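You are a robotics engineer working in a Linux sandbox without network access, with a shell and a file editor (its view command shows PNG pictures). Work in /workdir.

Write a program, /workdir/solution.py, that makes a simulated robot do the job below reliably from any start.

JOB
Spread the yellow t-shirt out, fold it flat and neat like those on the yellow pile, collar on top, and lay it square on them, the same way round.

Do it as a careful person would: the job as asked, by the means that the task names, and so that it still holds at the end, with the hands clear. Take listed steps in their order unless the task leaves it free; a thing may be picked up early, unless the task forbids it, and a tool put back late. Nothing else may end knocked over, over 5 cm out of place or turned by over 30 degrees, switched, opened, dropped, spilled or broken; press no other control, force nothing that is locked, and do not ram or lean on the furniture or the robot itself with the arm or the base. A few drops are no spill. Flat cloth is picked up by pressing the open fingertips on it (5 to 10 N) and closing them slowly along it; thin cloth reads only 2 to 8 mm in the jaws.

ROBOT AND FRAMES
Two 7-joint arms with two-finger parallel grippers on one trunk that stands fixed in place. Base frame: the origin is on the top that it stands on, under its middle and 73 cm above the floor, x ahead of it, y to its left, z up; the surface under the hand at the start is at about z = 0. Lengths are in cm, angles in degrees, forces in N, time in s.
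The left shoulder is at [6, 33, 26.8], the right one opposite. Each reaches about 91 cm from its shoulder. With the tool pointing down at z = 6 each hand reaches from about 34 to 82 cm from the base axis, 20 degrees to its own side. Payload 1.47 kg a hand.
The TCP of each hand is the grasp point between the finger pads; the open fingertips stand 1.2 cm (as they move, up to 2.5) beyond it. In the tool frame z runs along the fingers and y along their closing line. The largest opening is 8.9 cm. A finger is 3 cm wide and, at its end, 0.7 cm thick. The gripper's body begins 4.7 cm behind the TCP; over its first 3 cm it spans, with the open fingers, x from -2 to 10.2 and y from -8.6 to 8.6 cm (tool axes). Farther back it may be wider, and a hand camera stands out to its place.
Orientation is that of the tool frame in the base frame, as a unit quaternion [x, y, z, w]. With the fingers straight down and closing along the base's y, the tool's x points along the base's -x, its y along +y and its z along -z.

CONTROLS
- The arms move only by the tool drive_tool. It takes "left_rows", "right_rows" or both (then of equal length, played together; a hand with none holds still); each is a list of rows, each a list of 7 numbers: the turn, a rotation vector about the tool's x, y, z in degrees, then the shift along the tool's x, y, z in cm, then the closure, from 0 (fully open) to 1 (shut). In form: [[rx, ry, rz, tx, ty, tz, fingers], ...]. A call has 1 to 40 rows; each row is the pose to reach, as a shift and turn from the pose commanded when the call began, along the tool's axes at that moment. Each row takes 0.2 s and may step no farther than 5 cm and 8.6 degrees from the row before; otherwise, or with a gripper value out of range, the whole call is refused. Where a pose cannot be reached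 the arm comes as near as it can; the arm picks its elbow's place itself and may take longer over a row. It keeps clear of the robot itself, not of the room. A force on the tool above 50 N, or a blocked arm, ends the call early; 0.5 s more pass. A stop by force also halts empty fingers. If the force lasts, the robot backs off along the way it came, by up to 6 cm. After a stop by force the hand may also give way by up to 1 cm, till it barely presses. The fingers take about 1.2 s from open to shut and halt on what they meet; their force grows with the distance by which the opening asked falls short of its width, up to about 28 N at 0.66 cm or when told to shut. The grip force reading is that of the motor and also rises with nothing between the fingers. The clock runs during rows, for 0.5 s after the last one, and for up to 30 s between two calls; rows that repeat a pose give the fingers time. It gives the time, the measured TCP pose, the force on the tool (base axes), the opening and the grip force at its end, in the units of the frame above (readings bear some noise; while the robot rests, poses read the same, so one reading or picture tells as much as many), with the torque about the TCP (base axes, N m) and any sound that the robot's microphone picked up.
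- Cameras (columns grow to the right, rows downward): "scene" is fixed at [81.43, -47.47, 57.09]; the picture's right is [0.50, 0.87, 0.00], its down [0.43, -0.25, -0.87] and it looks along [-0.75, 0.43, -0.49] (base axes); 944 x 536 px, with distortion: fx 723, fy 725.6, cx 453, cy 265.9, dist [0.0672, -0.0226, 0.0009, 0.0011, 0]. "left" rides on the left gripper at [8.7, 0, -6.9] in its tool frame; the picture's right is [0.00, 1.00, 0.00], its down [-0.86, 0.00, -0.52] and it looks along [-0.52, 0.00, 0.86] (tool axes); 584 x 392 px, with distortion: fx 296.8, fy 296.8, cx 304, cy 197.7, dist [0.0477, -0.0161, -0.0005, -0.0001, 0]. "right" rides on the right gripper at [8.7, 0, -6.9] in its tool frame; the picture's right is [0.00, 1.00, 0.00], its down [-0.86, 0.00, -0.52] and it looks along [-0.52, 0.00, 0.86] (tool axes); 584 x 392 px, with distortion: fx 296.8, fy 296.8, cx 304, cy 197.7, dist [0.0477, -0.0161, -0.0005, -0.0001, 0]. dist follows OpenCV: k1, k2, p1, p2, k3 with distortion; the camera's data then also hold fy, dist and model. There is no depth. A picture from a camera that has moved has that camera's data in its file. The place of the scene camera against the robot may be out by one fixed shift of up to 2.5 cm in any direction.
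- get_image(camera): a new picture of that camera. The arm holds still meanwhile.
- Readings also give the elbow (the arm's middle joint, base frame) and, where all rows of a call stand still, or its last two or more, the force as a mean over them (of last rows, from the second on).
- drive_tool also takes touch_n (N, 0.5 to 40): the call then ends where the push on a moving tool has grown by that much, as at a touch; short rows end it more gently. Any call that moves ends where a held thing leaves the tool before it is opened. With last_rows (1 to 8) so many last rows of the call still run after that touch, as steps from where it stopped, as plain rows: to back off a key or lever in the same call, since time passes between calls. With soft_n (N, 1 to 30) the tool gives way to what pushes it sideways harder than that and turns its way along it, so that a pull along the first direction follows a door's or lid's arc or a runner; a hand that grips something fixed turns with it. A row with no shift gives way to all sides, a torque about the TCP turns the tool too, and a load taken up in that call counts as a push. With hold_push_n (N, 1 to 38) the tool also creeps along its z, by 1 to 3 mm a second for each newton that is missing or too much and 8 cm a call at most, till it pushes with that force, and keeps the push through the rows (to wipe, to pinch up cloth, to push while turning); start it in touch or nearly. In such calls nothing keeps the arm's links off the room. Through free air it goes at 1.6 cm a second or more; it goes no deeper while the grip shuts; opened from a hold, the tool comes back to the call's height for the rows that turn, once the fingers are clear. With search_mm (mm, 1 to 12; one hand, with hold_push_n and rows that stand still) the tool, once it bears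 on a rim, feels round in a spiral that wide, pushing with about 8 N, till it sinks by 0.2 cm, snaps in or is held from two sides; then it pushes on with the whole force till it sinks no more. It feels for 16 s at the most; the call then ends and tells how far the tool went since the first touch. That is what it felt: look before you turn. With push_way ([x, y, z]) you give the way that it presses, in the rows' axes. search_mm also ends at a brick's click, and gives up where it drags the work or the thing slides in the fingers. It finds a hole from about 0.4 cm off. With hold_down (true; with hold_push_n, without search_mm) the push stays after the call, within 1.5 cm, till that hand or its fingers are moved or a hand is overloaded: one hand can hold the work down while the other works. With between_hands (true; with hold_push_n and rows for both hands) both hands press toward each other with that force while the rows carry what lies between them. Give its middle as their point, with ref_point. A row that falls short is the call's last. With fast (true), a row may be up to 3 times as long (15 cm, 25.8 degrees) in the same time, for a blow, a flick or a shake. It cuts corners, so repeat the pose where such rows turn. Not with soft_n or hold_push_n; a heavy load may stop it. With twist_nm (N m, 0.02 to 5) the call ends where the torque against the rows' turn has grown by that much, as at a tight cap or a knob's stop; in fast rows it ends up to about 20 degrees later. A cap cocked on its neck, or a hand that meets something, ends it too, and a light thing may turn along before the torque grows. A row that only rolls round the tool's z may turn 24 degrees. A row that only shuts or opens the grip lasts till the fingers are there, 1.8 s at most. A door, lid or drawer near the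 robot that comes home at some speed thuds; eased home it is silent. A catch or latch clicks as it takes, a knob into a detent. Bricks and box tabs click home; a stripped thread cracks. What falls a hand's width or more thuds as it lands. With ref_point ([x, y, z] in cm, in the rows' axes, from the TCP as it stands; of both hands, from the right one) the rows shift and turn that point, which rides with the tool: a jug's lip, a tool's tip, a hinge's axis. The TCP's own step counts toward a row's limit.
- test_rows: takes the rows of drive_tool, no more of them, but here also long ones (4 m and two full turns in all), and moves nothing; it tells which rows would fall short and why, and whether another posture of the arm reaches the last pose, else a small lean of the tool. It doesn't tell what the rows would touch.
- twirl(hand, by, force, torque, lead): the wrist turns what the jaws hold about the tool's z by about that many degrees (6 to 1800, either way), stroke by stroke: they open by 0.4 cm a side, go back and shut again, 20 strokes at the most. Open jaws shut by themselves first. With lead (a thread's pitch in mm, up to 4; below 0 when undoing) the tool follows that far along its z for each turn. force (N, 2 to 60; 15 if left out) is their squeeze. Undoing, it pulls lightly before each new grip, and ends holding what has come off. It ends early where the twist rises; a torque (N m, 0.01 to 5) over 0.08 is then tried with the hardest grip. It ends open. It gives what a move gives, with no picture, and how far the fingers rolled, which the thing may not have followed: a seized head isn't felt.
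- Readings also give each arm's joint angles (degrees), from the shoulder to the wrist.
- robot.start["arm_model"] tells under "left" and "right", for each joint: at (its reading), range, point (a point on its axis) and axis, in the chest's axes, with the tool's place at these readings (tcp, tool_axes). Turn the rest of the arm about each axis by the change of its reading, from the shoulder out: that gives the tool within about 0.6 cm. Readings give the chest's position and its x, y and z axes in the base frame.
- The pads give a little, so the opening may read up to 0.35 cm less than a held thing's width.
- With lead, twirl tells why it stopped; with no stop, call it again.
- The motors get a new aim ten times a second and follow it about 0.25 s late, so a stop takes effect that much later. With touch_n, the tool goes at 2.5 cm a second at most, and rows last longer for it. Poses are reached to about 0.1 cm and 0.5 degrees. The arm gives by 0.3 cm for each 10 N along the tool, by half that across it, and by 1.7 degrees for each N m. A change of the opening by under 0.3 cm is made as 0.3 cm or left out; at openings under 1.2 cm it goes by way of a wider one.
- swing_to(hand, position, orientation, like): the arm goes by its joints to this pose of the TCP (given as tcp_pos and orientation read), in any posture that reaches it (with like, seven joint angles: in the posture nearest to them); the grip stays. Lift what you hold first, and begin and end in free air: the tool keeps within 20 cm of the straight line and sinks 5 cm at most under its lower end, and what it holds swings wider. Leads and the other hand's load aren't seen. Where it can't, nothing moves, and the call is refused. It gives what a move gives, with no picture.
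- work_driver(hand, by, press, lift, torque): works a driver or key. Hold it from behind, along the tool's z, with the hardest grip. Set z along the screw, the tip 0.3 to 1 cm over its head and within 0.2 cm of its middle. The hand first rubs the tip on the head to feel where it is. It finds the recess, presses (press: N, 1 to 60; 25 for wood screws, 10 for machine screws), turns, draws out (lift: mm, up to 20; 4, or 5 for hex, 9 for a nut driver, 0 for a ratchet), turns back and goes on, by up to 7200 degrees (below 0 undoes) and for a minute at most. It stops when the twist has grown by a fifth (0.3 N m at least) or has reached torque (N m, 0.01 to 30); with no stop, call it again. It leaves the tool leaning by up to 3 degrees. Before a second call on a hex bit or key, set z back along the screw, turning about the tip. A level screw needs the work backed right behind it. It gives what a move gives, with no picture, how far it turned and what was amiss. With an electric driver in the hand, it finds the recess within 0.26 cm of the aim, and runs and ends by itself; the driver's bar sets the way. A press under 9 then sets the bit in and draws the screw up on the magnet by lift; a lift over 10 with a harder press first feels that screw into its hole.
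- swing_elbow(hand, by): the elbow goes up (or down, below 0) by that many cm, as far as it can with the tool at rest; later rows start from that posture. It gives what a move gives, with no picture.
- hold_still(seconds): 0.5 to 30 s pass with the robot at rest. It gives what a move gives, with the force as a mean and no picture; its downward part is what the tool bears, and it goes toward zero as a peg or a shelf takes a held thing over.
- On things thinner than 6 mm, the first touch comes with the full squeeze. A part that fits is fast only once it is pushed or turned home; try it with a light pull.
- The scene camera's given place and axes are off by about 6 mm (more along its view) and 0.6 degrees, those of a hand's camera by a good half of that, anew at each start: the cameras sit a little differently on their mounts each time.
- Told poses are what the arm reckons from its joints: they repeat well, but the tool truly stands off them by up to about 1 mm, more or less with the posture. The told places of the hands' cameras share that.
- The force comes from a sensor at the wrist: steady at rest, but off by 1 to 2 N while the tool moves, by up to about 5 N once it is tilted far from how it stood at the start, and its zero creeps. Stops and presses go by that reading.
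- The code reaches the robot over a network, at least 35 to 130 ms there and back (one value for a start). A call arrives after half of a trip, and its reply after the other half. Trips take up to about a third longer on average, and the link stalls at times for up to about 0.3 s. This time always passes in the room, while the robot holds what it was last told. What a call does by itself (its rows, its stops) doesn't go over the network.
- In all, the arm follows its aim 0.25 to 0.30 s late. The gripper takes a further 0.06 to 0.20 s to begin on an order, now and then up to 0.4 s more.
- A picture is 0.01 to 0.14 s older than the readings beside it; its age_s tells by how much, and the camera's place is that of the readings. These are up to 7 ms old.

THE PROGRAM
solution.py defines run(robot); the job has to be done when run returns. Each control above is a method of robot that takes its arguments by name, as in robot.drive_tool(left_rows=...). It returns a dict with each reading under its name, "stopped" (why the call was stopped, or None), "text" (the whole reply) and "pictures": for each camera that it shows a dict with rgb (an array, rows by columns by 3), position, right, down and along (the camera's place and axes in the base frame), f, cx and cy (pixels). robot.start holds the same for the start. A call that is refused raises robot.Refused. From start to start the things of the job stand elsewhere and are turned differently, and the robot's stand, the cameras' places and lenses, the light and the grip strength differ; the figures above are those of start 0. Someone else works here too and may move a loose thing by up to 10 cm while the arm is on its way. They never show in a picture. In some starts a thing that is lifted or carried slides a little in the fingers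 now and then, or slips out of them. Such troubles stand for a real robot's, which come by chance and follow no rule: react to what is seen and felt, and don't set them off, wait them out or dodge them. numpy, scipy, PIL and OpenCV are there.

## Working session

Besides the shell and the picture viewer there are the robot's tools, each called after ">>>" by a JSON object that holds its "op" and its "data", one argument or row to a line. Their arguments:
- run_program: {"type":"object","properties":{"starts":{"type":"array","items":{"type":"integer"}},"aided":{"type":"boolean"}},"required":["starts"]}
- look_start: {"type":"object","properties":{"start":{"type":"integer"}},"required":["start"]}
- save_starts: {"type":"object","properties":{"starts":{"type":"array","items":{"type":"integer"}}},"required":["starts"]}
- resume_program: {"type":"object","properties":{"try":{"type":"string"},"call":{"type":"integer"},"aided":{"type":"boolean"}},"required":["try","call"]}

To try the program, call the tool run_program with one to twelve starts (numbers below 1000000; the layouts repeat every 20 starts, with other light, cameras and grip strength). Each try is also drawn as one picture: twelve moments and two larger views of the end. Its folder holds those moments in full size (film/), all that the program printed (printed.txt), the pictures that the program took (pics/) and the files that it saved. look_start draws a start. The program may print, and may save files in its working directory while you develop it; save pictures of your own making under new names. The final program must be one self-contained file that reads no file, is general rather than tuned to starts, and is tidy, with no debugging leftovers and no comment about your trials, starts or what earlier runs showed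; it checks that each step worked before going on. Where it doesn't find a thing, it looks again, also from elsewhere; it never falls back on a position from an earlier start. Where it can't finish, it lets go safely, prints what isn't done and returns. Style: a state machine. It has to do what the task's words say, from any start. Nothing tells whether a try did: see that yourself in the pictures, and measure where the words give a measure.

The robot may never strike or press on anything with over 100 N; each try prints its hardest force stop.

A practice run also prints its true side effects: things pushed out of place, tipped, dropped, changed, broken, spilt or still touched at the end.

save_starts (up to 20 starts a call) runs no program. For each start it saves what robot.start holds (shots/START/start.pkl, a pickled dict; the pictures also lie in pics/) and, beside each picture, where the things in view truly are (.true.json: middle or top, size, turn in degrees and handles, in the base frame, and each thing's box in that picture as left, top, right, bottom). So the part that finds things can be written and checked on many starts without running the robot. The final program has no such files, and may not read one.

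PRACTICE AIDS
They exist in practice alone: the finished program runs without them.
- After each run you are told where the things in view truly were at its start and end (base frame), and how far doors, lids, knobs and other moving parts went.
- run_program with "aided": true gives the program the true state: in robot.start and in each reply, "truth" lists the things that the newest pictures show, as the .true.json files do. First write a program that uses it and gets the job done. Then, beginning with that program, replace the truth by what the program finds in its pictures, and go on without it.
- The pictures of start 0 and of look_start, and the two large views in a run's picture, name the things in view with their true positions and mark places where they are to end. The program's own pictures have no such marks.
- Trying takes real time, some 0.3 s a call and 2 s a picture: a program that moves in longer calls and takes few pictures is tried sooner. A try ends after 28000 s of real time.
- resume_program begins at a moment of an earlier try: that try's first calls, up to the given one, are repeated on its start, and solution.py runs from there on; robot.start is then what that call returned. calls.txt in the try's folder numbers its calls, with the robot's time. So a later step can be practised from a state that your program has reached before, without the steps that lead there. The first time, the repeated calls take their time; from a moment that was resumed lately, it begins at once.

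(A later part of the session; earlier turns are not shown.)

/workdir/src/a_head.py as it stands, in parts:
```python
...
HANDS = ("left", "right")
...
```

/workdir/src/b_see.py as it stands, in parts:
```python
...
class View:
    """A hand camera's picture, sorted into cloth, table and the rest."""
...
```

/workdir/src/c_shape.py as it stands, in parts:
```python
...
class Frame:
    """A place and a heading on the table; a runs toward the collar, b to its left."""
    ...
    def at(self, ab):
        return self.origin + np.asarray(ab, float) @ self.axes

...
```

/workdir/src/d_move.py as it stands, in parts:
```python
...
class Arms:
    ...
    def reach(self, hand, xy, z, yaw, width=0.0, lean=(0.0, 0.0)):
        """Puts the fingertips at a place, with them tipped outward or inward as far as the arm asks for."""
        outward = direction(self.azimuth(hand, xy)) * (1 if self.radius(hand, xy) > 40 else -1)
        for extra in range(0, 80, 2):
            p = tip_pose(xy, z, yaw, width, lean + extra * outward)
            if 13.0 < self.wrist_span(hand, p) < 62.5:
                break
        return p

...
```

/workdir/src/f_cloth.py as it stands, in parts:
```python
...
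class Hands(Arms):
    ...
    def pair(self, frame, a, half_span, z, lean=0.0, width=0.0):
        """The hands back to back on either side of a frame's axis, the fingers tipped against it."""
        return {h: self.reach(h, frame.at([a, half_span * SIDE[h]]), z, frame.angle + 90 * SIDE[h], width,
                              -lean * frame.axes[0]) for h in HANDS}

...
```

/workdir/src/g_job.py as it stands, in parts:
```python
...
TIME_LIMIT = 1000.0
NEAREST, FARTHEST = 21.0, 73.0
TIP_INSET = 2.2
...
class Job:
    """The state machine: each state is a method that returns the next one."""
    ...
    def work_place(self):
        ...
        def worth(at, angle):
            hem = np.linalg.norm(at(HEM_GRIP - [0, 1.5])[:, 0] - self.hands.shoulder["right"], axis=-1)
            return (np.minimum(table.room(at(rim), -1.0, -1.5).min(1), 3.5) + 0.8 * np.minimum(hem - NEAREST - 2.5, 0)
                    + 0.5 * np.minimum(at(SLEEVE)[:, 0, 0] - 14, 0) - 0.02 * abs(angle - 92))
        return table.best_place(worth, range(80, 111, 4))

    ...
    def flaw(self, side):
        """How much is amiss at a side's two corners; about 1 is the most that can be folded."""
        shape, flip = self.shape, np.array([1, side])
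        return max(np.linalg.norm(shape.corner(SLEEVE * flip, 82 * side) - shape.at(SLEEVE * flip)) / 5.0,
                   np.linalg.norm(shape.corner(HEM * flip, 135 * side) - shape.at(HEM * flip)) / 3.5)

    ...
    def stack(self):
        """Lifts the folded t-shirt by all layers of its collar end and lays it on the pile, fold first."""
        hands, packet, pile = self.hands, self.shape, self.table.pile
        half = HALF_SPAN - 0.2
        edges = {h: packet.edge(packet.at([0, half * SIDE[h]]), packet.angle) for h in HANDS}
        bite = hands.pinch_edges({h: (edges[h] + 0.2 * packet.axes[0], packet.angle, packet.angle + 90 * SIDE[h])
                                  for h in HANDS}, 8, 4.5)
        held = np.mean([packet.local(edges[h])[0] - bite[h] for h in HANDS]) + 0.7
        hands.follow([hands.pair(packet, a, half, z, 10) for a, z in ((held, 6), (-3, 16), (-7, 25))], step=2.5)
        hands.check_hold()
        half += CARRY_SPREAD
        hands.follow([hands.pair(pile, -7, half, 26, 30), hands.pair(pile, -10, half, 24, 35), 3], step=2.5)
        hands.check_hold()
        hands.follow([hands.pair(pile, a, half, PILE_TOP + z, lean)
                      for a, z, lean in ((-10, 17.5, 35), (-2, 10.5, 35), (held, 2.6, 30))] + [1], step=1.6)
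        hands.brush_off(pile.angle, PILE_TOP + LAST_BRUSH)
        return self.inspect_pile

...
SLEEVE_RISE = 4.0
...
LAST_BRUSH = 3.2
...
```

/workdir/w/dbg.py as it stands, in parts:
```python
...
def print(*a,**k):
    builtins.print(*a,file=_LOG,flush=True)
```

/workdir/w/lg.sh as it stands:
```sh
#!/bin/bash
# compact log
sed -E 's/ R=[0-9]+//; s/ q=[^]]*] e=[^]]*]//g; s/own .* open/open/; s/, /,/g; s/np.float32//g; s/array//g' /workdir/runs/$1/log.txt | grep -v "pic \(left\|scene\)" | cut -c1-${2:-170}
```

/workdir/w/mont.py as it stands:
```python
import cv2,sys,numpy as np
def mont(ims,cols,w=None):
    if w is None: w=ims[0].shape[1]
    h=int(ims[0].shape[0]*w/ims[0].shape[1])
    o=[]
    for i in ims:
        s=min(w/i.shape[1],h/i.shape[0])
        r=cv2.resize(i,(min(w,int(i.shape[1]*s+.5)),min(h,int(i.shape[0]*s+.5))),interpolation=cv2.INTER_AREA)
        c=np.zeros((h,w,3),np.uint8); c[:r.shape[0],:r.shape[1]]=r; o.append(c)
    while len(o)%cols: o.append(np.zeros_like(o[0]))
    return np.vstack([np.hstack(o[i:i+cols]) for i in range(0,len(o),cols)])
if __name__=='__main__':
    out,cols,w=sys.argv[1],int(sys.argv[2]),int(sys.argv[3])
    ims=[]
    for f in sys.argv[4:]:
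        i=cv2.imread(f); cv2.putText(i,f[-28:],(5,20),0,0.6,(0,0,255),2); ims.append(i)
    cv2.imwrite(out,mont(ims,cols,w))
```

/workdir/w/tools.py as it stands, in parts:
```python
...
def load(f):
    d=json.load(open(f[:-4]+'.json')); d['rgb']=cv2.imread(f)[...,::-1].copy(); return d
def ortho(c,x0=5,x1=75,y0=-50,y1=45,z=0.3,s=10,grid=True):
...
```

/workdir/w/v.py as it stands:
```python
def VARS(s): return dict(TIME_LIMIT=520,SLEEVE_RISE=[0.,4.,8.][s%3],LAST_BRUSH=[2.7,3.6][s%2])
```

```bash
        """Lowers whatever cloth is still held onto the free part of the table, and opens the hands."""
        hands = self.hands
        holding = [h for h in HANDS if hands.holds(h) and hands.now(h)[2] > 12]
        hands.move({h: changed(hands.now(h), width=TIP_WIDTH) for h in HANDS if h not in holding[:1]})
        for hand in holding[:1]:
            hands.travel({OTHER[hand]: hands.waiting_pose(OTHER[hand])})
            yaw = 30 * SIDE[hand]
            hands.move({hand: [hands.reach(hand, (42, -10), 50, yaw), 2, hands.reach(hand, (46, -6), 8, yaw)]})
            hands.let_go([hand])

    def recover(self):
        self.diagonal = None
        self.put_down()
        return self.inspect_spread

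    def give_up(self):
        self.put_down()
        self.survey()


SLEEVE_RISE = 4.0
CARRY_SPREAD = 0.2
LAST_BRUSH = 3.2


def run(robot):
    Job(robot).run()
E
cat > w/x1.py <<'E'
_run=run
def _wrap(name):
    f=getattr(Job,name)
    def g(self):
        print(f'>> {name} t={self.hands.state["clock"]:.0f}')
        nxt=f(self); S=self.shape; T=self.table
        try:
            if name=='inspect_spread':
                print('   area',round(area(T.shirt)/SHIRT_AREA,2),'pile',T.pile.origin.round(1),round(T.pile.angle),end=' ')
                if area(T.shirt)>=.72*SHIRT_AREA: print('fit',S.origin.round(1),round(S.angle),'share',round(S.share,2),'up',T.map.shows_print(T.shirt),'flaw',[round(self.flaw(s),1) for s in (1,-1)],'foldable',self.lies_foldable(),'pleats',{h[0]:(v[1]-v[0]).round(1).tolist() for h,v in self.pleats().items()},end='')
                print()
            if name in('inspect_strip','inspect_packet') and S is not None:
                print('   fit',S.origin.round(1),round(S.angle),'share',round(S.share,2),'w',S.centre_between_sides([14,4,-8,-18] if name=='inspect_strip' else [-7,0,6]).round(1),'excess',S.excess(1.5),S.excess(2.5),'lack',S.lack(1.5),S.lack(3))
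            if name=='lay_out': print('   goals',{h:v.round(1).tolist() for h,v in self.held_edge[0].items()})
        except Exception as e: print('dbg',repr(e))
        return nxt
    g.__name__=name; setattr(Job,name,g)
for _n in 'inspect_spread draw_out lay_diagonal take_free_corner take_edge lay_out smooth fold_sides inspect_strip turn_strip fold_in_half inspect_packet stack inspect_pile recover give_up'.split(): _wrap(_n)
def run(robot):
    import traceback
    robot=Spy(robot); sid=IDS.get(tuple(robot.start['right_tcp_pos']),-1); globals().update(VARS(sid)); print('start',sid,VARS(sid))
    try: _run(robot)
    except Exception: print(traceback.format_exc())
E
cat > w/v.py <<'E'
def VARS(s): return dict(TIME_LIMIT=520,SLEEVE_RISE=[0.,4.,8.][s%3],LAST_BRUSH=[2.7,3.6][s%2])
E
cat > w/mk.sh <<'E'
#!/bin/bash
cd /workdir; (cat src/[a-y]_*.py; echo -n "IDS="; cat w/ids.txt; cat w/dbg.py "$@") > solution.py; python3 -m py_compile solution.py; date
E
w/mk.sh w/x1.py w/v.py; cd w; time python3 mock2.py 0 2>&1 | grep -v "^  #" | head -80
```

```text
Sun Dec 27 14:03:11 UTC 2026
start 0 {'TIME_LIMIT': 520, 'SLEEVE_RISE': 0.0, 'LAST_BRUSH': 2.7}
>> inspect_spread t=0
   area 0.18 pile [30.4 26.4] 8
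dbg IndexError('tuple index out of range')
>> draw_out t=6
   grip left [20.  5.] 3
   grip right [-20. -13.] 4
   grip left [20.  0.] 4
>> lay_diagonal t=52
>> inspect_spread t=62
   area 0.53 pile [30.4 26.4] 8
dbg IndexError('tuple index out of range')
>> take_free_corner t=68
   grip left [ 10. -23.] 4
   grip right [-22.   0.] 5
>> lay_out t=78
   goals {'left': [24.0, 4.2], 'right': [33.6, -25.5]}
>> inspect_spread t=90
   area 0.78 pile [30.4 26.4] 8
fit [43.2 -8.9] 74 share 0.47 up False flaw [np.float64(3.5), np.float64(2.1)] foldable False pleats {'r': [-8.3, 0.0]}
dbg IndexError('tuple index out of range')
>> take_edge t=96
   grip left [ 10. -23.] 3
   grip right [-22.  -9.] 6
>> lay_out t=106
   goals {'left': [23.0, 2.2], 'right': [32.6, -27.5]}
>> inspect_spread t=118
   area 0.78 pile [30.4 26.4] 8
fit [ 43.7 -11.8] 73 share 0.5 up False flaw [np.float64(2.8), np.float64(3.4)] foldable False pleats {'r': [-8.3, -1.0]}
dbg IndexError('tuple index out of range')
>> take_edge t=124
   grip left [ 10. -23.] 3
   grip right [-22.  -9.] 3
>> lay_out t=134
   goals {'left': [23.0, 2.2], 'right': [32.6, -27.5]}
>> inspect_spread t=146
   area 0.82 pile [30.4 26.4] 8
fit [ 45.4 -10.6] 80 share 0.49 up False flaw [np.float64(2.0), np.float64(3.1)] foldable False pleats {'r': [5.7, -5.7]}
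dbg IndexError('tuple index out of range')
>> take_edge t=153
   grip left [ 10. -23.] 2
   grip right [-22. -12.] 4
>> lay_out t=162
   goals {'left': [23.0, 2.2], 'right': [32.6, -27.5]}
>> inspect_spread t=175
   area 0.83 pile [30.4 26.4] 8
fit [ 43.2 -11. ] 74 share 0.47 up False flaw [np.float64(2.0), np.float64(2.5)] foldable False pleats {'r': [0.5, -6.8]}
dbg IndexError('tuple index out of range')
>> take_edge t=182
   grip left [ 10. -23.] 2
   grip right [-20. -16.] 2
>> lay_out t=191
   goals {'left': [23.0, 2.2], 'right': [32.6, -27.5]}
>> inspect_spread t=204
   area 0.95 pile [30.4 26.4] 8
fit [47.7 -6.6] 93 share 0.76 up False flaw [np.float64(0.3), np.float64(1.0)] foldable True pleats {'l': [2.3, -1.1], 'r': [1.2, -1.2]}
dbg IndexError('tuple index out of range')
>> smooth t=210
>> inspect_spread t=221
   area 0.94 pile [30.4 26.4] 8
fit [48.2 -7.1] 90 share 0.76 up False flaw [np.float64(0.2), np.float64(1.3)] foldable True pleats {'l': [3.8, -2.1], 'r': [1.2, -1.7]}
dbg IndexError('tuple index out of range')
>> smooth t=228
>> inspect_spread t=239
   area 0.94 pile [30.4 26.4] 8
fit [49.3 -7.8] 86 share 0.78 up False flaw [np.float64(0.2), np.float64(1.3)] foldable True pleats {'r': [0.0, -2.3]}
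dbg IndexError('tuple index out of range')
>> take_edge t=246
   grip left [ 10. -23.] 3
   grip right [-20. -16.] 2
>> lay_out t=255
   goals {'left': [23.0, 2.2], 'right': [32.6, -27.5]}
>> inspect_spread t=267
   area 0.98 pile [30.4 26.4] 8
fit [47.5 -6.7] 92 share 0.9 up False flaw [np.float64(0.1), np.float64(0.7)] foldable True pleats {}
dbg IndexError('tuple index out of range')
>> fold_sides t=274
   grip left [12. 22.] 3
   grip right [-22.  16.] 3
   grip left [ 10. -25.] 3
real	5m21.242s
user	5m14.796s
sys	0m5.773s
```

```bash
cd /workdir && python3 - <<'E'
p='src/g_job.py'; s=open(p).read()
s=s.replace("- 0.02 * abs(angle - 92))","- 0.02 * abs(angle - 92)\n                    - 0.05 * at([0, 0])[:, 0, 0])")
open(p,'w').write(s)
p='w/x1.py'; s=open(p).read(); s=s.replace("                print()\n","                print('')\n").replace("[round(self.flaw(s),1) for","[round(float(self.flaw(s)),1) for"); open(p,'w').write(s)
E
w/mk.sh w/x1.py w/v.py; cd w; (time INIT="(44,-12,92,-1)" timeout 500 python3 mock2.py 0 2>&1 | grep -v "^  #" | head -50) > /tmp/a.txt 2>&1 & python3 - <<'E'
from tools import *
import mock
for s in range(20):
    st=pickle.load(open(f'/workdir/shots/{s}/start.pkl','rb'))
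print(st.keys())
E
wait; cat /tmp/a.txt
```

```text
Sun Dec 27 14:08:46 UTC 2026
dict_keys(['stopped', 'text', 'clock', 'left_tcp_pos', 'left_orientation', 'left_ft_force', 'left_wrist_torque', 'left_grip_width', 'left_grip_force', 'left_joint angles', 'left_elbow', 'right_tcp_pos', 'right_orientation', 'right_ft_force', 'right_wrist_torque', 'right_grip_width', 'right_grip_force', 'right_joint angles', 'right_elbow', 'chest position', 'chest axes', 'pictures', 'arm_model'])
start 0 {'TIME_LIMIT': 520, 'SLEEVE_RISE': 0.0, 'LAST_BRUSH': 2.7}
>> inspect_spread t=0
   area 1.0 pile [30.4 26.4] 8
fit [ 43.9 -11.9] 92 share 0.97 up False flaw [0.2, 0.1] foldable True pleats {}

>> fold_sides t=6
   grip left [10. 23.] 2
   grip right [-20.  16.] 2
   grip left [ 10. -23.] 3
   grip right [-20. -16.] 2
>> inspect_strip t=40
   fit [ 44.1 -11.9] 93 share 0.77 w [15.7 16.4 16.9 17.7] excess 0.0 0.0 lack 3.3125 0.0
>> turn_strip t=47
>> inspect_strip t=61
Setback: the sides are not folded evenly
   fit [39.6 -6.2] 166 share 0.43 w [15.4 21.  18.9 20.3] excess 10.875 2.1875 lack 47.25 17.125
>> inspect_spread t=68
   area 0.51 pile [30.4 26.4] 8

>> draw_out t=74
   grip left [-22.  12.] 4
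   grip right [18. -8.] 4
   grip left [-20.  13.] 2
>> lay_diagonal t=121
>> inspect_spread t=129
   area 0.55 pile [30.4 26.4] 8

>> take_free_corner t=136
   grip left [10. 23.] 3
   grip right [ 10. -23.] 6
>> lay_out t=145
   goals {'left': [22.0, 3.2], 'right': [31.6, -26.5]}
>> inspect_spread t=157
   area 0.77 pile [30.4 26.4] 8
fit [ 43.2 -10.4] -150 share 0.43 up False flaw [3.0, 0.4] foldable False pleats {'r': [4.8, 2.1]}

>> take_edge t=164
   grip left [10. 23.] 2
   grip right [-20.  16.] 2
>> lay_out t=173
   !!unreachable right [ 27.1 -28.7   3.3] 0.9 [ 11. -25.  -0. 179.  -0.  26.  99.]
   !!unreachable right [ 26.7 -28.7   4.5] 1.4 [ 12. -31.  -0. 179.  -0.  31. 100.]
   !!unreachable right [ 26.4 -28.8   5.8] 1.5 [ 12. -37.  -0. 179.  -0.  37. 100.]
   goals {'left': [21.0, 1.2], 'right': [30.6, -28.5]}
>> inspect_spread t=186
   area 0.99 pile [30.4 26.4] 8
fit [45.4 -8.1] 91 share 0.94 up True flaw [0.1, 0.3] foldable True pleats {}

>> take_edge t=193
   grip left [ 10. -25.] 5

real	5m19.386s
user	5m13.928s
sys	0m5.904s
```

```bash
cd /workdir && sed -i 's/if 13.0 < self.wrist_span/if 15.0 < self.wrist_span/' src/d_move.py && sed -i 's/^NEAREST, FARTHEST = 21.0, 73.0/NEAREST, FARTHEST = 21.5, 73.0/' src/g_job.py && sed -i 's/    def run(self):\n        state = self.inspect_spread//' src/g_job.py && python3 - <<'E'
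open('/workdir/w/v2.py','w').write('''def VARS(s): return dict(TIME_LIMIT=330,LAST_BRUSH=3.2)
def _first(self):
    self.shape=Frame((41,-4),180); Job.inspect_spread=lambda s:None; return self.inspect_strip
Job.inspect_spread=_first
''')
E
w/mk.sh w/x1.py w/v2.py
```

```text
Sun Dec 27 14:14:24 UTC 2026
```

>>> {"op": "resume_program", "data": {
  "try": "013_start2",
  "call": 82,
  "aided": true
}}

```text
start 2: the program ran to its end; ended at 277 s after 40 calls; force stops 0; side effects: none; picture: runs/020_start2/film.png
truly, at the start (base frame, cm): yellow t-shirt middle [34.2, -12.3, 2.8], its own corners (two of the hem, then the upper outer ends) [[30.3, -15.7, 0.2], [31.8, -9.7, 0.2], [27.8, -8.0, 1.0], [36.2, -18.9, 0.1]], the middle of its top edge [39.9, -9.8, 1.5], 20% lying open; candle tin lid middle [38.0, -44.0, 0.7], turned -90.0 degrees; gift candle tin middle [47.0, -44.0, 2.3], turned -90.0 degrees; gift candle middle [56.0, -44.0, 1.8], turned -90.0 degrees; folded yellow t-shirt middle [28.5, 24.1, 3.1], turned -69.0 degrees; folded yellow t-shirt middle [28.7, 23.4, 1.0], turned -72.0 degrees
truly, at the end (base frame, cm): yellow t-shirt middle [26.1, 23.7, 5.5], its own corners (two of the hem, then the upper outer ends) [[34.8, 29.1, 4.9], [35.4, 25.4, 5.5], [26.5, 26.8, 4.8], [17.5, 28.1, 5.3]], the middle of its top edge [36.7, 27.9, 4.3], 27% lying open
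```

```bash
cd /workdir; grep -v "^  #" runs/020_start2/log.txt; ls runs/020_start2/pics | grep png | tail -6 | tr '\n' ' '
```

```text
start -1 {'TIME_LIMIT': 330, 'LAST_BRUSH': 3.2}
>> inspect_strip t=186
   fit [40.7 -4.1] 177 share 0.86 w [18.1 17.9 16.9 15.4] excess 0.0 0.0 lack 0.0 0.0
>> fold_in_half t=195
>> inspect_packet t=225
   fit [52.5 -4.3] -1 share 0.75 w [18.6 18.6 18.6] excess 0.0 0.0 lack 0.0 0.0
>> stack t=232
>> inspect_pile t=267
Done: the folded t-shirt lies on the pile.
114_left.png 115_right.png 133_left.png 134_right.png 154_left.png 155_right.png 
```

```bash
cd /workdir && python3 - <<'E'
import sys; sys.path.insert(0,'w')
from tools import *
a=ortho(View(load('runs/020_start2/pics/134_right.png')),38,70,-20,12,1.2,15)
b=ortho(View(load('runs/020_start2/pics/154_left.png')),12,44,8,40,5,15)
c=ortho(View(load('runs/020_start2/pics/133_left.png')),12,44,8,40,4,15)
cv2.imwrite('w/m.png',np.hstack([a,c,b]))
E
w/lg.sh 020_start2 150 | grep -v swing | tail -22
```

```text
  #15 drive9 t=223.7 |l [64.65,2.13,6.36] F[0.0,0.0,-0.1] w2.99 |r [64.06,-12.48,6.48] F[0.3,0.0,0.0] w2.96
  #16 drive2 t=224.9 |l [63.84,2.12,15.55] F[0.1,-0.2,0.7] w2.99 |r [63.34,-12.27,15.54] F[0.5,-0.2,0.3] w2.96
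>> inspect_packet t=225
  #19 drive1 t=231.7 |l [27.12,26.01,55.58] F[0.1,-0.2,0.3] w8.87 |r [27.13,-7.94,55.57] F[0.3,-0.4,0.3] w8.87
  #21 pic right open 0.26 top 4.2
   fit [52.5 -4.3] -1 share 0.75 w [18.6 18.6 18.6] excess 0.0 0.0 lack 0.0 0.0
>> stack t=232
  #24 drive1 t=243.1 |l [61.53,2.27,15.33] F[0.1,0.0,0.1] w4.49 |r [61.53,-11.32,15.27] F[0.3,0.2,0.1] w4.52
  #25 drive2 t=244.8 |l [61.04,2.33,5.98] F[-0.2,-0.2,0.1] w4.49 |r [61.04,-11.34,6.05] F[0.2,0.1,0.0] w4.52
  #26 drive3 t=246.0 |l [61.15,2.25,2.76] F[-0.5,-0.2,3.4] w4.49 |r [61.25,-11.29,2.82] F[-0.8,-0.6,3.9] w4.52
  #27 drive2 t=247.1 |l [61.24,2.23,2.71] F[-0.6,-0.1,5.4] w4.52 |r [61.27,-11.29,2.79] F[-0.4,-0.4,5.6] w4.56
  #28 drive1 t=249.5 |l [61.26,2.07,2.96] F[-2.1,-0.4,8.8] w0.68 |r [61.33,-11.17,3.16] F[-1.9,-0.7,11.1] w0.65
  #29 drive13 t=252.7 |l [45.85,2.67,26.81] F[-0.1,-0.7,-0.2] w0.48 |r [45.66,-11.05,26.64] F[0.4,0.7,-0.6] w0.61
  #30 drive20 t=257.3 |l [17.52,27.78,25.94] F[0.1,-0.8,0.0] w0.48 |r [22.57,14.77,26.12] F[0.2,1.4,-0.4] w0.54
  #31 drive18 t=261.8 |l [32.53,33.61,8.74] F[0.3,-1.4,0.3] w0.48 |r [37.51,20.1,8.83] F[-0.3,1.6,0.1] w0.54
  #32 drive1 t=263.1 |l [32.56,33.57,9.04] F[0.1,-0.2,0.0] w2.96 |r [37.51,20.12,9.15] F[0.3,0.3,0.1] w2.96
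  #33 drive9 t=265.5 |l [36.23,35.1,12.1] F[-0.1,0.0,-0.1] w2.96 |r [41.33,21.85,12.11] F[0.3,0.0,0.2] w2.96
  #34 drive2 t=266.7 |l [35.55,34.79,17.75] F[0.0,-0.2,0.1] w2.96 |r [40.76,21.58,17.77] F[0.4,-0.2,0.4] w2.96
>> inspect_pile t=267
  #37 drive1 t=277.1 |l [27.11,26.09,55.62] F[0.1,-0.3,0.3] w8.87 |r [27.11,-7.96,55.69] F[0.3,-0.5,0.3] w8.87
  #39 pic right open 0.27 top 8.0
Done: the folded t-shirt lies on the pile.
```

View /workdir/w/m.png

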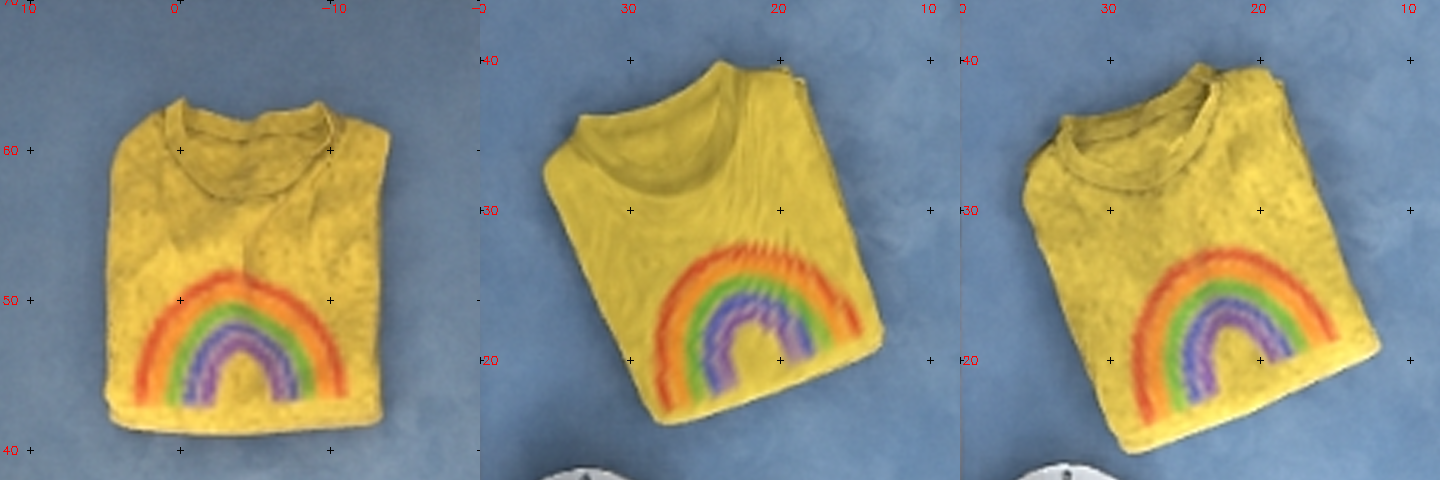

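```bash
cd /workdir && python3 - <<'E'
p='src/g_job.py'; s=open(p).read()
s=s.replace("hands.pair(pile, -10, half, 24, 35)","hands.pair(pile, -9, half, 24, 35)").replace("((-10, 17.5, 35), (-2, 10.5, 35), (held, 2.6, 30))","((-9, 17.5, 35), (-1, 10.5, 35), (held, 2.6, 30))")
s=s.replace("for h in HANDS]) + 0.7","for h in HANDS]) + 1.0")
open(p,'w').write(s)
E
cat > w/v.py <<'E'
def VARS(s): return dict(TIME_LIMIT=520,SLEEVE_RISE=[0.,4.,8.][s%3])
E
w/mk.sh w/x1.py w/v.py; cp -r src src_v1
```

```text
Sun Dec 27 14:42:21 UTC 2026
```

>>> {"op": "run_program", "data": {
  "starts": [0,1,2,3,4,5,6,8,10,13,14,15],
  "aided": true
}}

```text
start 0: the program ran to its end; ended at 407 s after 184 calls; force stops 0; side effects: none; picture: runs/021_start0/film.png
truly, at the start (base frame, cm): yellow t-shirt middle [29.6, -20.0, 2.8], its own corners (two of the hem, then the upper outer ends) [[25.3, -22.8, 0.2], [27.6, -17.1, 0.2], [23.9, -14.9, 1.0], [30.8, -26.7, 0.1]], the middle of its top edge [35.6, -18.2, 1.5], 21% lying open; candle tin lid middle [38.0, -44.0, 0.7], turned -90.0 degrees; gift candle tin middle [47.0, -44.0, 2.3], turned -90.0 degrees; gift candle middle [56.0, -44.0, 1.8], turned -90.0 degrees; leaf cloth middle [28.4, -61.2, 2.1], its own corners [[18.5, -60.0, 1.0], [27.3, -57.9, 0.1], [43.9, -54.9, 1.0], [28.4, -72.2, 0.2]], 28% lying open; folded yellow t-shirt middle [30.4, 26.4, 3.1], turned -82.0 degrees; folded yellow t-shirt middle [30.6, 26.1, 1.0], turned -84.0 degrees; pink gift tray middle [58.0, -62.5, 1.5], turned -90.0 degrees
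truly, at the end (base frame, cm): yellow t-shirt middle [29.3, 24.5, 6.1], its own corners (two of the hem, then the upper outer ends) [[28.9, 17.0, 4.1], [38.6, 24.5, 5.2], [31.4, 25.1, 4.2], [29.0, 28.9, 4.4]], the middle of its top edge [40.3, 27.7, 4.3], 28% lying open

start 1: the program ran to its end; ended at 539 s after 227 calls; force stops 0; side effects: none; picture: runs/021_start1/film.png
truly, at the start (base frame, cm): yellow t-shirt middle [32.7, -11.2, 2.8], its own corners (two of the hem, then the upper outer ends) [[29.2, -15.0, 0.2], [30.1, -8.9, 0.2], [25.9, -7.7, 1.0], [35.5, -17.6, 0.1]], the middle of its top edge [38.1, -8.1, 1.5], 20% lying open; gift candle tin middle [42.0, -39.0, 2.3], turned -90.0 degrees; gift candle middle [51.0, -39.0, 1.8], turned -90.0 degrees; candle tin lid middle [33.0, -39.0, 0.7], turned -90.0 degrees; pink gift tray middle [53.0, -57.5, 1.5], turned -90.0 degrees; leaf cloth middle [23.4, -56.2, 2.1], its own corners [[13.5, -55.0, 1.0], [22.3, -52.9, 0.1], [38.9, -49.9, 1.0], [23.4, -67.2, 0.2]], 28% lying open; folded yellow t-shirt middle [27.1, 23.4, 3.1], turned -83.0 degrees; folded yellow t-shirt middle [27.3, 23.0, 1.0], turned -85.0 degrees
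truly, at the end (base frame, cm): yellow t-shirt middle [50.3, -8.2, 0.7], its own corners (two of the hem, then the upper outer ends) [[58.2, -34.9, 0.2], [42.4, -11.2, 0.2], [61.9, 13.9, 1.2], [30.3, -18.5, 0.6]], the middle of its top edge [40.0, 4.9, 0.2], 63% lying open

start 2: the program ran to its end; ended at 430 s after 172 calls; force stops 0; side effects: none; picture: runs/021_start2/film.png
truly, at the start (base frame, cm): yellow t-shirt middle [34.2, -12.3, 2.8], its own corners (two of the hem, then the upper outer ends) [[30.3, -15.7, 0.2], [31.8, -9.7, 0.2], [27.8, -8.0, 1.0], [36.2, -18.9, 0.1]], the middle of its top edge [39.9, -9.8, 1.5], 20% lying open; candle tin lid middle [38.0, -44.0, 0.7], turned -90.0 degrees; gift candle tin middle [47.0, -44.0, 2.3], turned -90.0 degrees; gift candle middle [56.0, -44.0, 1.8], turned -90.0 degrees; folded yellow t-shirt middle [28.5, 24.1, 3.1], turned -69.0 degrees; folded yellow t-shirt middle [28.7, 23.4, 1.0], turned -72.0 degrees
truly, at the end (base frame, cm): yellow t-shirt middle [26.8, 24.4, 5.4], its own corners (two of the hem, then the upper outer ends) [[35.7, 30.8, 5.6], [39.2, 24.3, 5.0], [25.6, 21.5, 4.6], [26.7, 21.3, 6.1]], the middle of its top edge [36.7, 29.4, 5.0], 28% lying open

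start 3: the program ran to its end; ended at 538 s after 221 calls; force stops 0; side effects: none; picture: runs/021_start3/film.png
truly, at the start (base frame, cm): yellow t-shirt middle [29.9, -13.6, 2.8], its own corners (two of the hem, then the upper outer ends) [[25.7, -16.5, 0.2], [27.9, -10.7, 0.2], [24.1, -8.6, 1.0], [31.2, -20.3, 0.1]], the middle of its top edge [35.9, -11.8, 1.5], 20% lying open; candle tin lid middle [38.0, -44.0, 0.7], turned -90.0 degrees; gift candle tin middle [47.0, -44.0, 2.3], turned -90.0 degrees; gift candle middle [56.0, -44.0, 1.8], turned -90.0 degrees; leaf cloth middle [28.4, -61.2, 2.1], its own corners [[18.4, -60.0, 1.0], [27.3, -57.9, 0.1], [43.9, -54.9, 1.0], [28.4, -72.2, 0.2]], 28% lying open; folded yellow t-shirt middle [28.8, 19.9, 3.1], turned -94.0 degrees; folded yellow t-shirt middle [28.6, 18.6, 1.0], turned -97.0 degrees; pink gift tray middle [58.0, -62.5, 1.5], turned -90.0 degrees
truly, at the end (base frame, cm): yellow t-shirt middle [47.5, -11.2, 0.6], its own corners (two of the hem, then the upper outer ends) [[22.2, -4.2, 0.7], [30.0, -31.2, 0.2], [60.1, -23.1, 0.1], [52.6, 6.1, 0.1]], the middle of its top edge [66.2, -4.6, 0.6], 89% lying open

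start 4: the program ran to its end; ended at 544 s after 221 calls; force stops 0; side effects: none; picture: runs/021_start4/film.png
truly, at the start (base frame, cm): yellow t-shirt middle [27.0, -12.8, 2.8], its own corners (two of the hem, then the upper outer ends) [[23.3, -16.4, 0.2], [24.5, -10.4, 0.2], [20.4, -9.0, 1.0], [29.5, -19.3, 0.1]], the middle of its top edge [32.5, -10.0, 1.5], 20% lying open; gift candle middle [46.0, -44.0, 1.8], turned -90.0 degrees; gift candle tin middle [37.0, -44.0, 2.3], turned -90.0 degrees; candle tin lid middle [28.0, -44.0, 0.7], turned -90.0 degrees; pink gift tray middle [48.0, -62.5, 1.5], turned -90.0 degrees; folded yellow t-shirt middle [22.7, 15.5, 3.1], turned -101.0 degrees; folded yellow t-shirt middle [22.3, 14.4, 1.0], turned -104.0 degrees; leaf cloth middle [18.4, -61.2, 2.1], its own corners [[8.5, -60.0, 1.0], [17.3, -57.9, 0.1], [33.9, -54.9, 1.0], [18.4, -72.2, 0.2]], 28% lying open
truly, at the end (base frame, cm): yellow t-shirt middle [49.7, -20.5, 1.6], its own corners (two of the hem, then the upper outer ends) [[55.5, 1.3, 0.2], [54.8, -6.0, 2.9], [48.7, -35.1, 4.2], [40.3, -7.5, 0.8]], the middle of its top edge [41.1, -30.4, 0.8], 38% lying open

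start 5: the program ran to its end; ended at 543 s after 232 calls; force stops 0; side effects: none; picture: runs/021_start5/film.png
truly, at the start (base frame, cm): yellow t-shirt middle [36.3, -20.3, 2.8], its own corners (two of the hem, then the upper outer ends) [[32.6, -23.9, 0.2], [33.8, -17.9, 0.2], [29.7, -16.4, 1.0], [38.7, -26.8, 0.1]], the middle of its top edge [41.9, -17.5, 1.5], 20% lying open; candle tin lid middle [38.0, -44.0, 0.7], turned -90.0 degrees; gift candle tin middle [47.0, -44.0, 2.3], turned -90.0 degrees; leaf cloth middle [28.4, -61.2, 2.1], its own corners [[18.5, -60.0, 1.0], [27.3, -57.9, 0.1], [43.9, -54.9, 1.0], [28.4, -72.2, 0.2]], 28% lying open; gift candle middle [56.0, -44.0, 1.8], turned -90.0 degrees; pink gift tray middle [58.0, -62.5, 1.5], turned -90.0 degrees; folded yellow t-shirt middle [29.0, 24.8, 3.1], turned -94.0 degrees; folded yellow t-shirt middle [28.8, 23.6, 1.0], turned -96.0 degrees
truly, at the end (base frame, cm): yellow t-shirt middle [27.9, 25.0, 5.4], its own corners (two of the hem, then the upper outer ends) [[37.4, 28.6, 5.9], [38.1, 18.5, 5.2], [26.2, 24.4, 4.6], [29.9, 20.6, 5.6]], the middle of its top edge [37.8, 23.7, 4.7], 27% lying open

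start 6: the program ran to its end; ended at 485 s after 195 calls; force stops 0; side effects: none; picture: runs/021_start6/film.png
truly, at the start (base frame, cm): yellow t-shirt middle [31.6, -18.8, 2.8], its own corners (two of the hem, then the upper outer ends) [[27.5, -21.8, 0.2], [29.5, -16.0, 0.2], [25.7, -14.0, 1.0], [33.1, -25.5, 0.1]], the middle of its top edge [37.6, -16.8, 1.6], 20% lying open; gift candle tin middle [47.0, -44.0, 2.3], turned -90.0 degrees; candle tin lid middle [38.0, -44.0, 0.7], turned -90.0 degrees; gift candle middle [56.0, -44.0, 1.8], turned -90.0 degrees; leaf cloth middle [28.4, -61.2, 2.1], its own corners [[18.4, -60.0, 1.0], [27.3, -57.9, 0.1], [43.9, -54.9, 1.0], [28.4, -72.2, 0.2]], 28% lying open; pink gift tray middle [58.0, -62.5, 1.5], turned -90.0 degrees; folded yellow t-shirt middle [29.6, 24.0, 3.1], turned -101.0 degrees
truly, at the end (base frame, cm): yellow t-shirt middle [28.6, 24.1, 5.4], its own corners (two of the hem, then the upper outer ends) [[39.0, 25.5, 5.3], [37.5, 17.4, 5.3], [32.8, 27.3, 5.2], [27.2, 19.7, 5.7]], the middle of its top edge [39.8, 23.8, 5.6], 27% lying open

start 8: the program ran to its end; ended at 542 s after 205 calls; force stops 0; side effects: none; picture: runs/021_start8/film.png
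truly, at the start (base frame, cm): yellow t-shirt middle [33.3, -17.4, 2.8], its own corners (two of the hem, then the upper outer ends) [[29.4, -20.8, 0.2], [30.9, -14.8, 0.2], [26.9, -13.2, 1.0], [35.4, -24.0, 0.1]], the middle of its top edge [39.0, -14.9, 1.5], 20% lying open; gift candle tin middle [47.0, -44.0, 2.3], turned -90.0 degrees; candle tin lid middle [38.0, -44.0, 0.7], turned -90.0 degrees; gift candle middle [56.0, -44.0, 1.8], turned -90.0 degrees; leaf cloth middle [28.4, -61.2, 2.1], its own corners [[18.4, -60.0, 1.0], [27.3, -57.9, 0.1], [43.9, -54.9, 1.0], [28.4, -72.2, 0.2]], 28% lying open; folded yellow t-shirt middle [29.9, 16.4, 3.1], turned -105.0 degrees; pink gift tray middle [58.0, -62.5, 1.5], turned -90.0 degrees; folded yellow t-shirt middle [29.5, 15.6, 1.0], turned -107.0 degrees
truly, at the end (base frame, cm): yellow t-shirt middle [51.9, -8.3, 1.7], its own corners (two of the hem, then the upper outer ends) [[59.8, -34.8, 0.2], [55.3, -15.3, 0.1], [42.1, 12.4, 0.9], [58.1, -0.7, 3.4]], the middle of its top edge [50.8, 4.3, 1.4], 34% lying open

start 10: the program ran to its end; ended at 542 s after 213 calls; force stops 0; side effects: none; picture: runs/021_start10/film.png
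truly, at the start (base frame, cm): yellow t-shirt middle [30.6, -6.9, 2.8], its own corners (two of the hem, then the upper outer ends) [[26.5, -10.1, 0.2], [28.3, -4.2, 0.2], [24.4, -2.3, 1.0], [32.3, -13.6, 0.1]], the middle of its top edge [36.4, -4.7, 1.5], 20% lying open; gift candle tin middle [47.0, -39.0, 2.3], turned -90.0 degrees; candle tin lid middle [38.0, -39.0, 0.7], turned -90.0 degrees; gift candle middle [56.0, -39.0, 1.8], turned -90.0 degrees; leaf cloth middle [28.4, -56.2, 2.1], its own corners [[18.5, -55.0, 1.0], [27.3, -52.9, 0.1], [43.9, -49.9, 1.0], [28.4, -67.2, 0.2]], 28% lying open; folded yellow t-shirt middle [29.5, 23.6, 3.1], turned -74.0 degrees; pink gift tray middle [58.0, -57.5, 1.5], turned -90.0 degrees; folded yellow t-shirt middle [29.7, 23.3, 1.0], turned -77.0 degrees
truly, at the end (base frame, cm): yellow t-shirt middle [43.7, -11.6, 0.5], its own corners (two of the hem, then the upper outer ends) [[32.1, -29.2, 1.1], [57.6, -30.6, 0.3], [65.3, -6.5, 0.1], [20.2, 0.7, 1.0]], the middle of its top edge [45.2, 6.5, 0.2], 89% lying open

start 13: the program ran to its end; ended at 531 s after 221 calls; force stops 0; side effects: none; picture: runs/021_start13/film.png
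truly, at the start (base frame, cm): yellow t-shirt middle [29.7, -20.8, 2.8], its own corners (two of the hem, then the upper outer ends) [[25.5, -23.8, 0.2], [27.5, -18.0, 0.2], [23.6, -16.0, 1.0], [31.2, -27.5, 0.1]], the middle of its top edge [35.5, -18.7, 1.5], 20% lying open; candle tin lid middle [38.0, -44.0, 0.7], turned -90.0 degrees; gift candle tin middle [47.0, -44.0, 2.3], turned -90.0 degrees; folded yellow t-shirt middle [32.8, 19.3, 3.1], turned -79.0 degrees; gift candle middle [56.0, -44.0, 1.8], turned -90.0 degrees; folded yellow t-shirt middle [33.0, 19.1, 1.0], turned -82.0 degrees; leaf cloth middle [28.4, -61.2, 2.1], its own corners [[18.5, -60.0, 1.0], [27.3, -57.9, 0.1], [43.9, -54.9, 1.0], [28.4, -72.2, 0.2]], 28% lying open
truly, at the end (base frame, cm): yellow t-shirt middle [54.9, -7.6, 1.3], its own corners (two of the hem, then the upper outer ends) [[65.3, -5.0, 1.4], [65.8, -11.8, 1.5], [54.9, -8.2, 0.5], [57.3, -13.4, 1.5]], the middle of its top edge [64.9, -5.9, 1.2], 26% lying open

start 14: the program ran to its end; ended at 530 s after 215 calls; force stops 1, the hardest at 50 N; side effects: none; picture: runs/021_start14/film.png
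truly, at the start (base frame, cm): yellow t-shirt middle [30.4, -2.8, 2.8], its own corners (two of the hem, then the upper outer ends) [[26.2, -5.7, 0.2], [28.4, 0.1, 0.2], [24.6, 2.2, 1.0], [31.8, -9.5, 0.1]], the middle of its top edge [36.4, -0.9, 1.6], 20% lying open; folded yellow t-shirt middle [29.4, 37.8, 3.1], turned -90.0 degrees; candle tin lid middle [38.0, -34.0, 0.7], turned -90.0 degrees; folded yellow t-shirt middle [29.3, 36.9, 1.0], turned -93.0 degrees; gift candle tin middle [47.0, -34.0, 2.3], turned -90.0 degrees; gift candle middle [56.0, -34.0, 1.8], turned -90.0 degrees
truly, at the end (base frame, cm): yellow t-shirt middle [53.6, -1.6, 0.6], its own corners (two of the hem, then the upper outer ends) [[46.3, 2.7, 1.1], [61.7, 22.4, 2.1], [35.2, 12.6, 0.5], [62.7, -28.1, 0.3]], the middle of its top edge [42.5, -12.5, 0.2], 63% lying open

start 15: the program ran to its end; ended at 532 s after 244 calls; force stops 1, the hardest at 50 N; side effects: print tee on the floor; picture: runs/021_start15/film.png
truly, at the start (base frame, cm): yellow t-shirt middle [31.3, -9.6, 2.8], its own corners (two of the hem, then the upper outer ends) [[27.2, -12.6, 0.2], [29.2, -6.8, 0.2], [25.4, -4.7, 1.0], [32.8, -16.3, 0.1]], the middle of its top edge [37.3, -7.6, 1.5], 20% lying open; candle tin lid middle [38.0, -34.0, 0.7], turned -90.0 degrees; gift candle tin middle [47.0, -34.0, 2.3], turned -90.0 degrees; gift candle middle [56.0, -34.0, 1.8], turned -90.0 degrees; leaf cloth middle [28.4, -51.2, 2.1], its own corners [[18.5, -50.0, 1.0], [27.3, -47.9, 0.1], [43.9, -44.9, 1.0], [28.4, -62.2, 0.2]], 28% lying open; folded yellow t-shirt middle [30.2, 33.3, 3.1], turned -94.0 degrees; folded yellow t-shirt middle [30.0, 32.1, 1.0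], turned -96.0 degrees
truly, at the end (base frame, cm): yellow t-shirt middle [101.5, -54.9, -71.5], its own corners (two of the hem, then the upper outer ends) [[105.3, -71.6, -72.8], [100.2, -60.4, -70.9], [89.3, -65.2, -72.7], [120.8, -45.7, -72.6]], the middle of its top edge [101.1, -47.6, -72.8], 44% lying open
```

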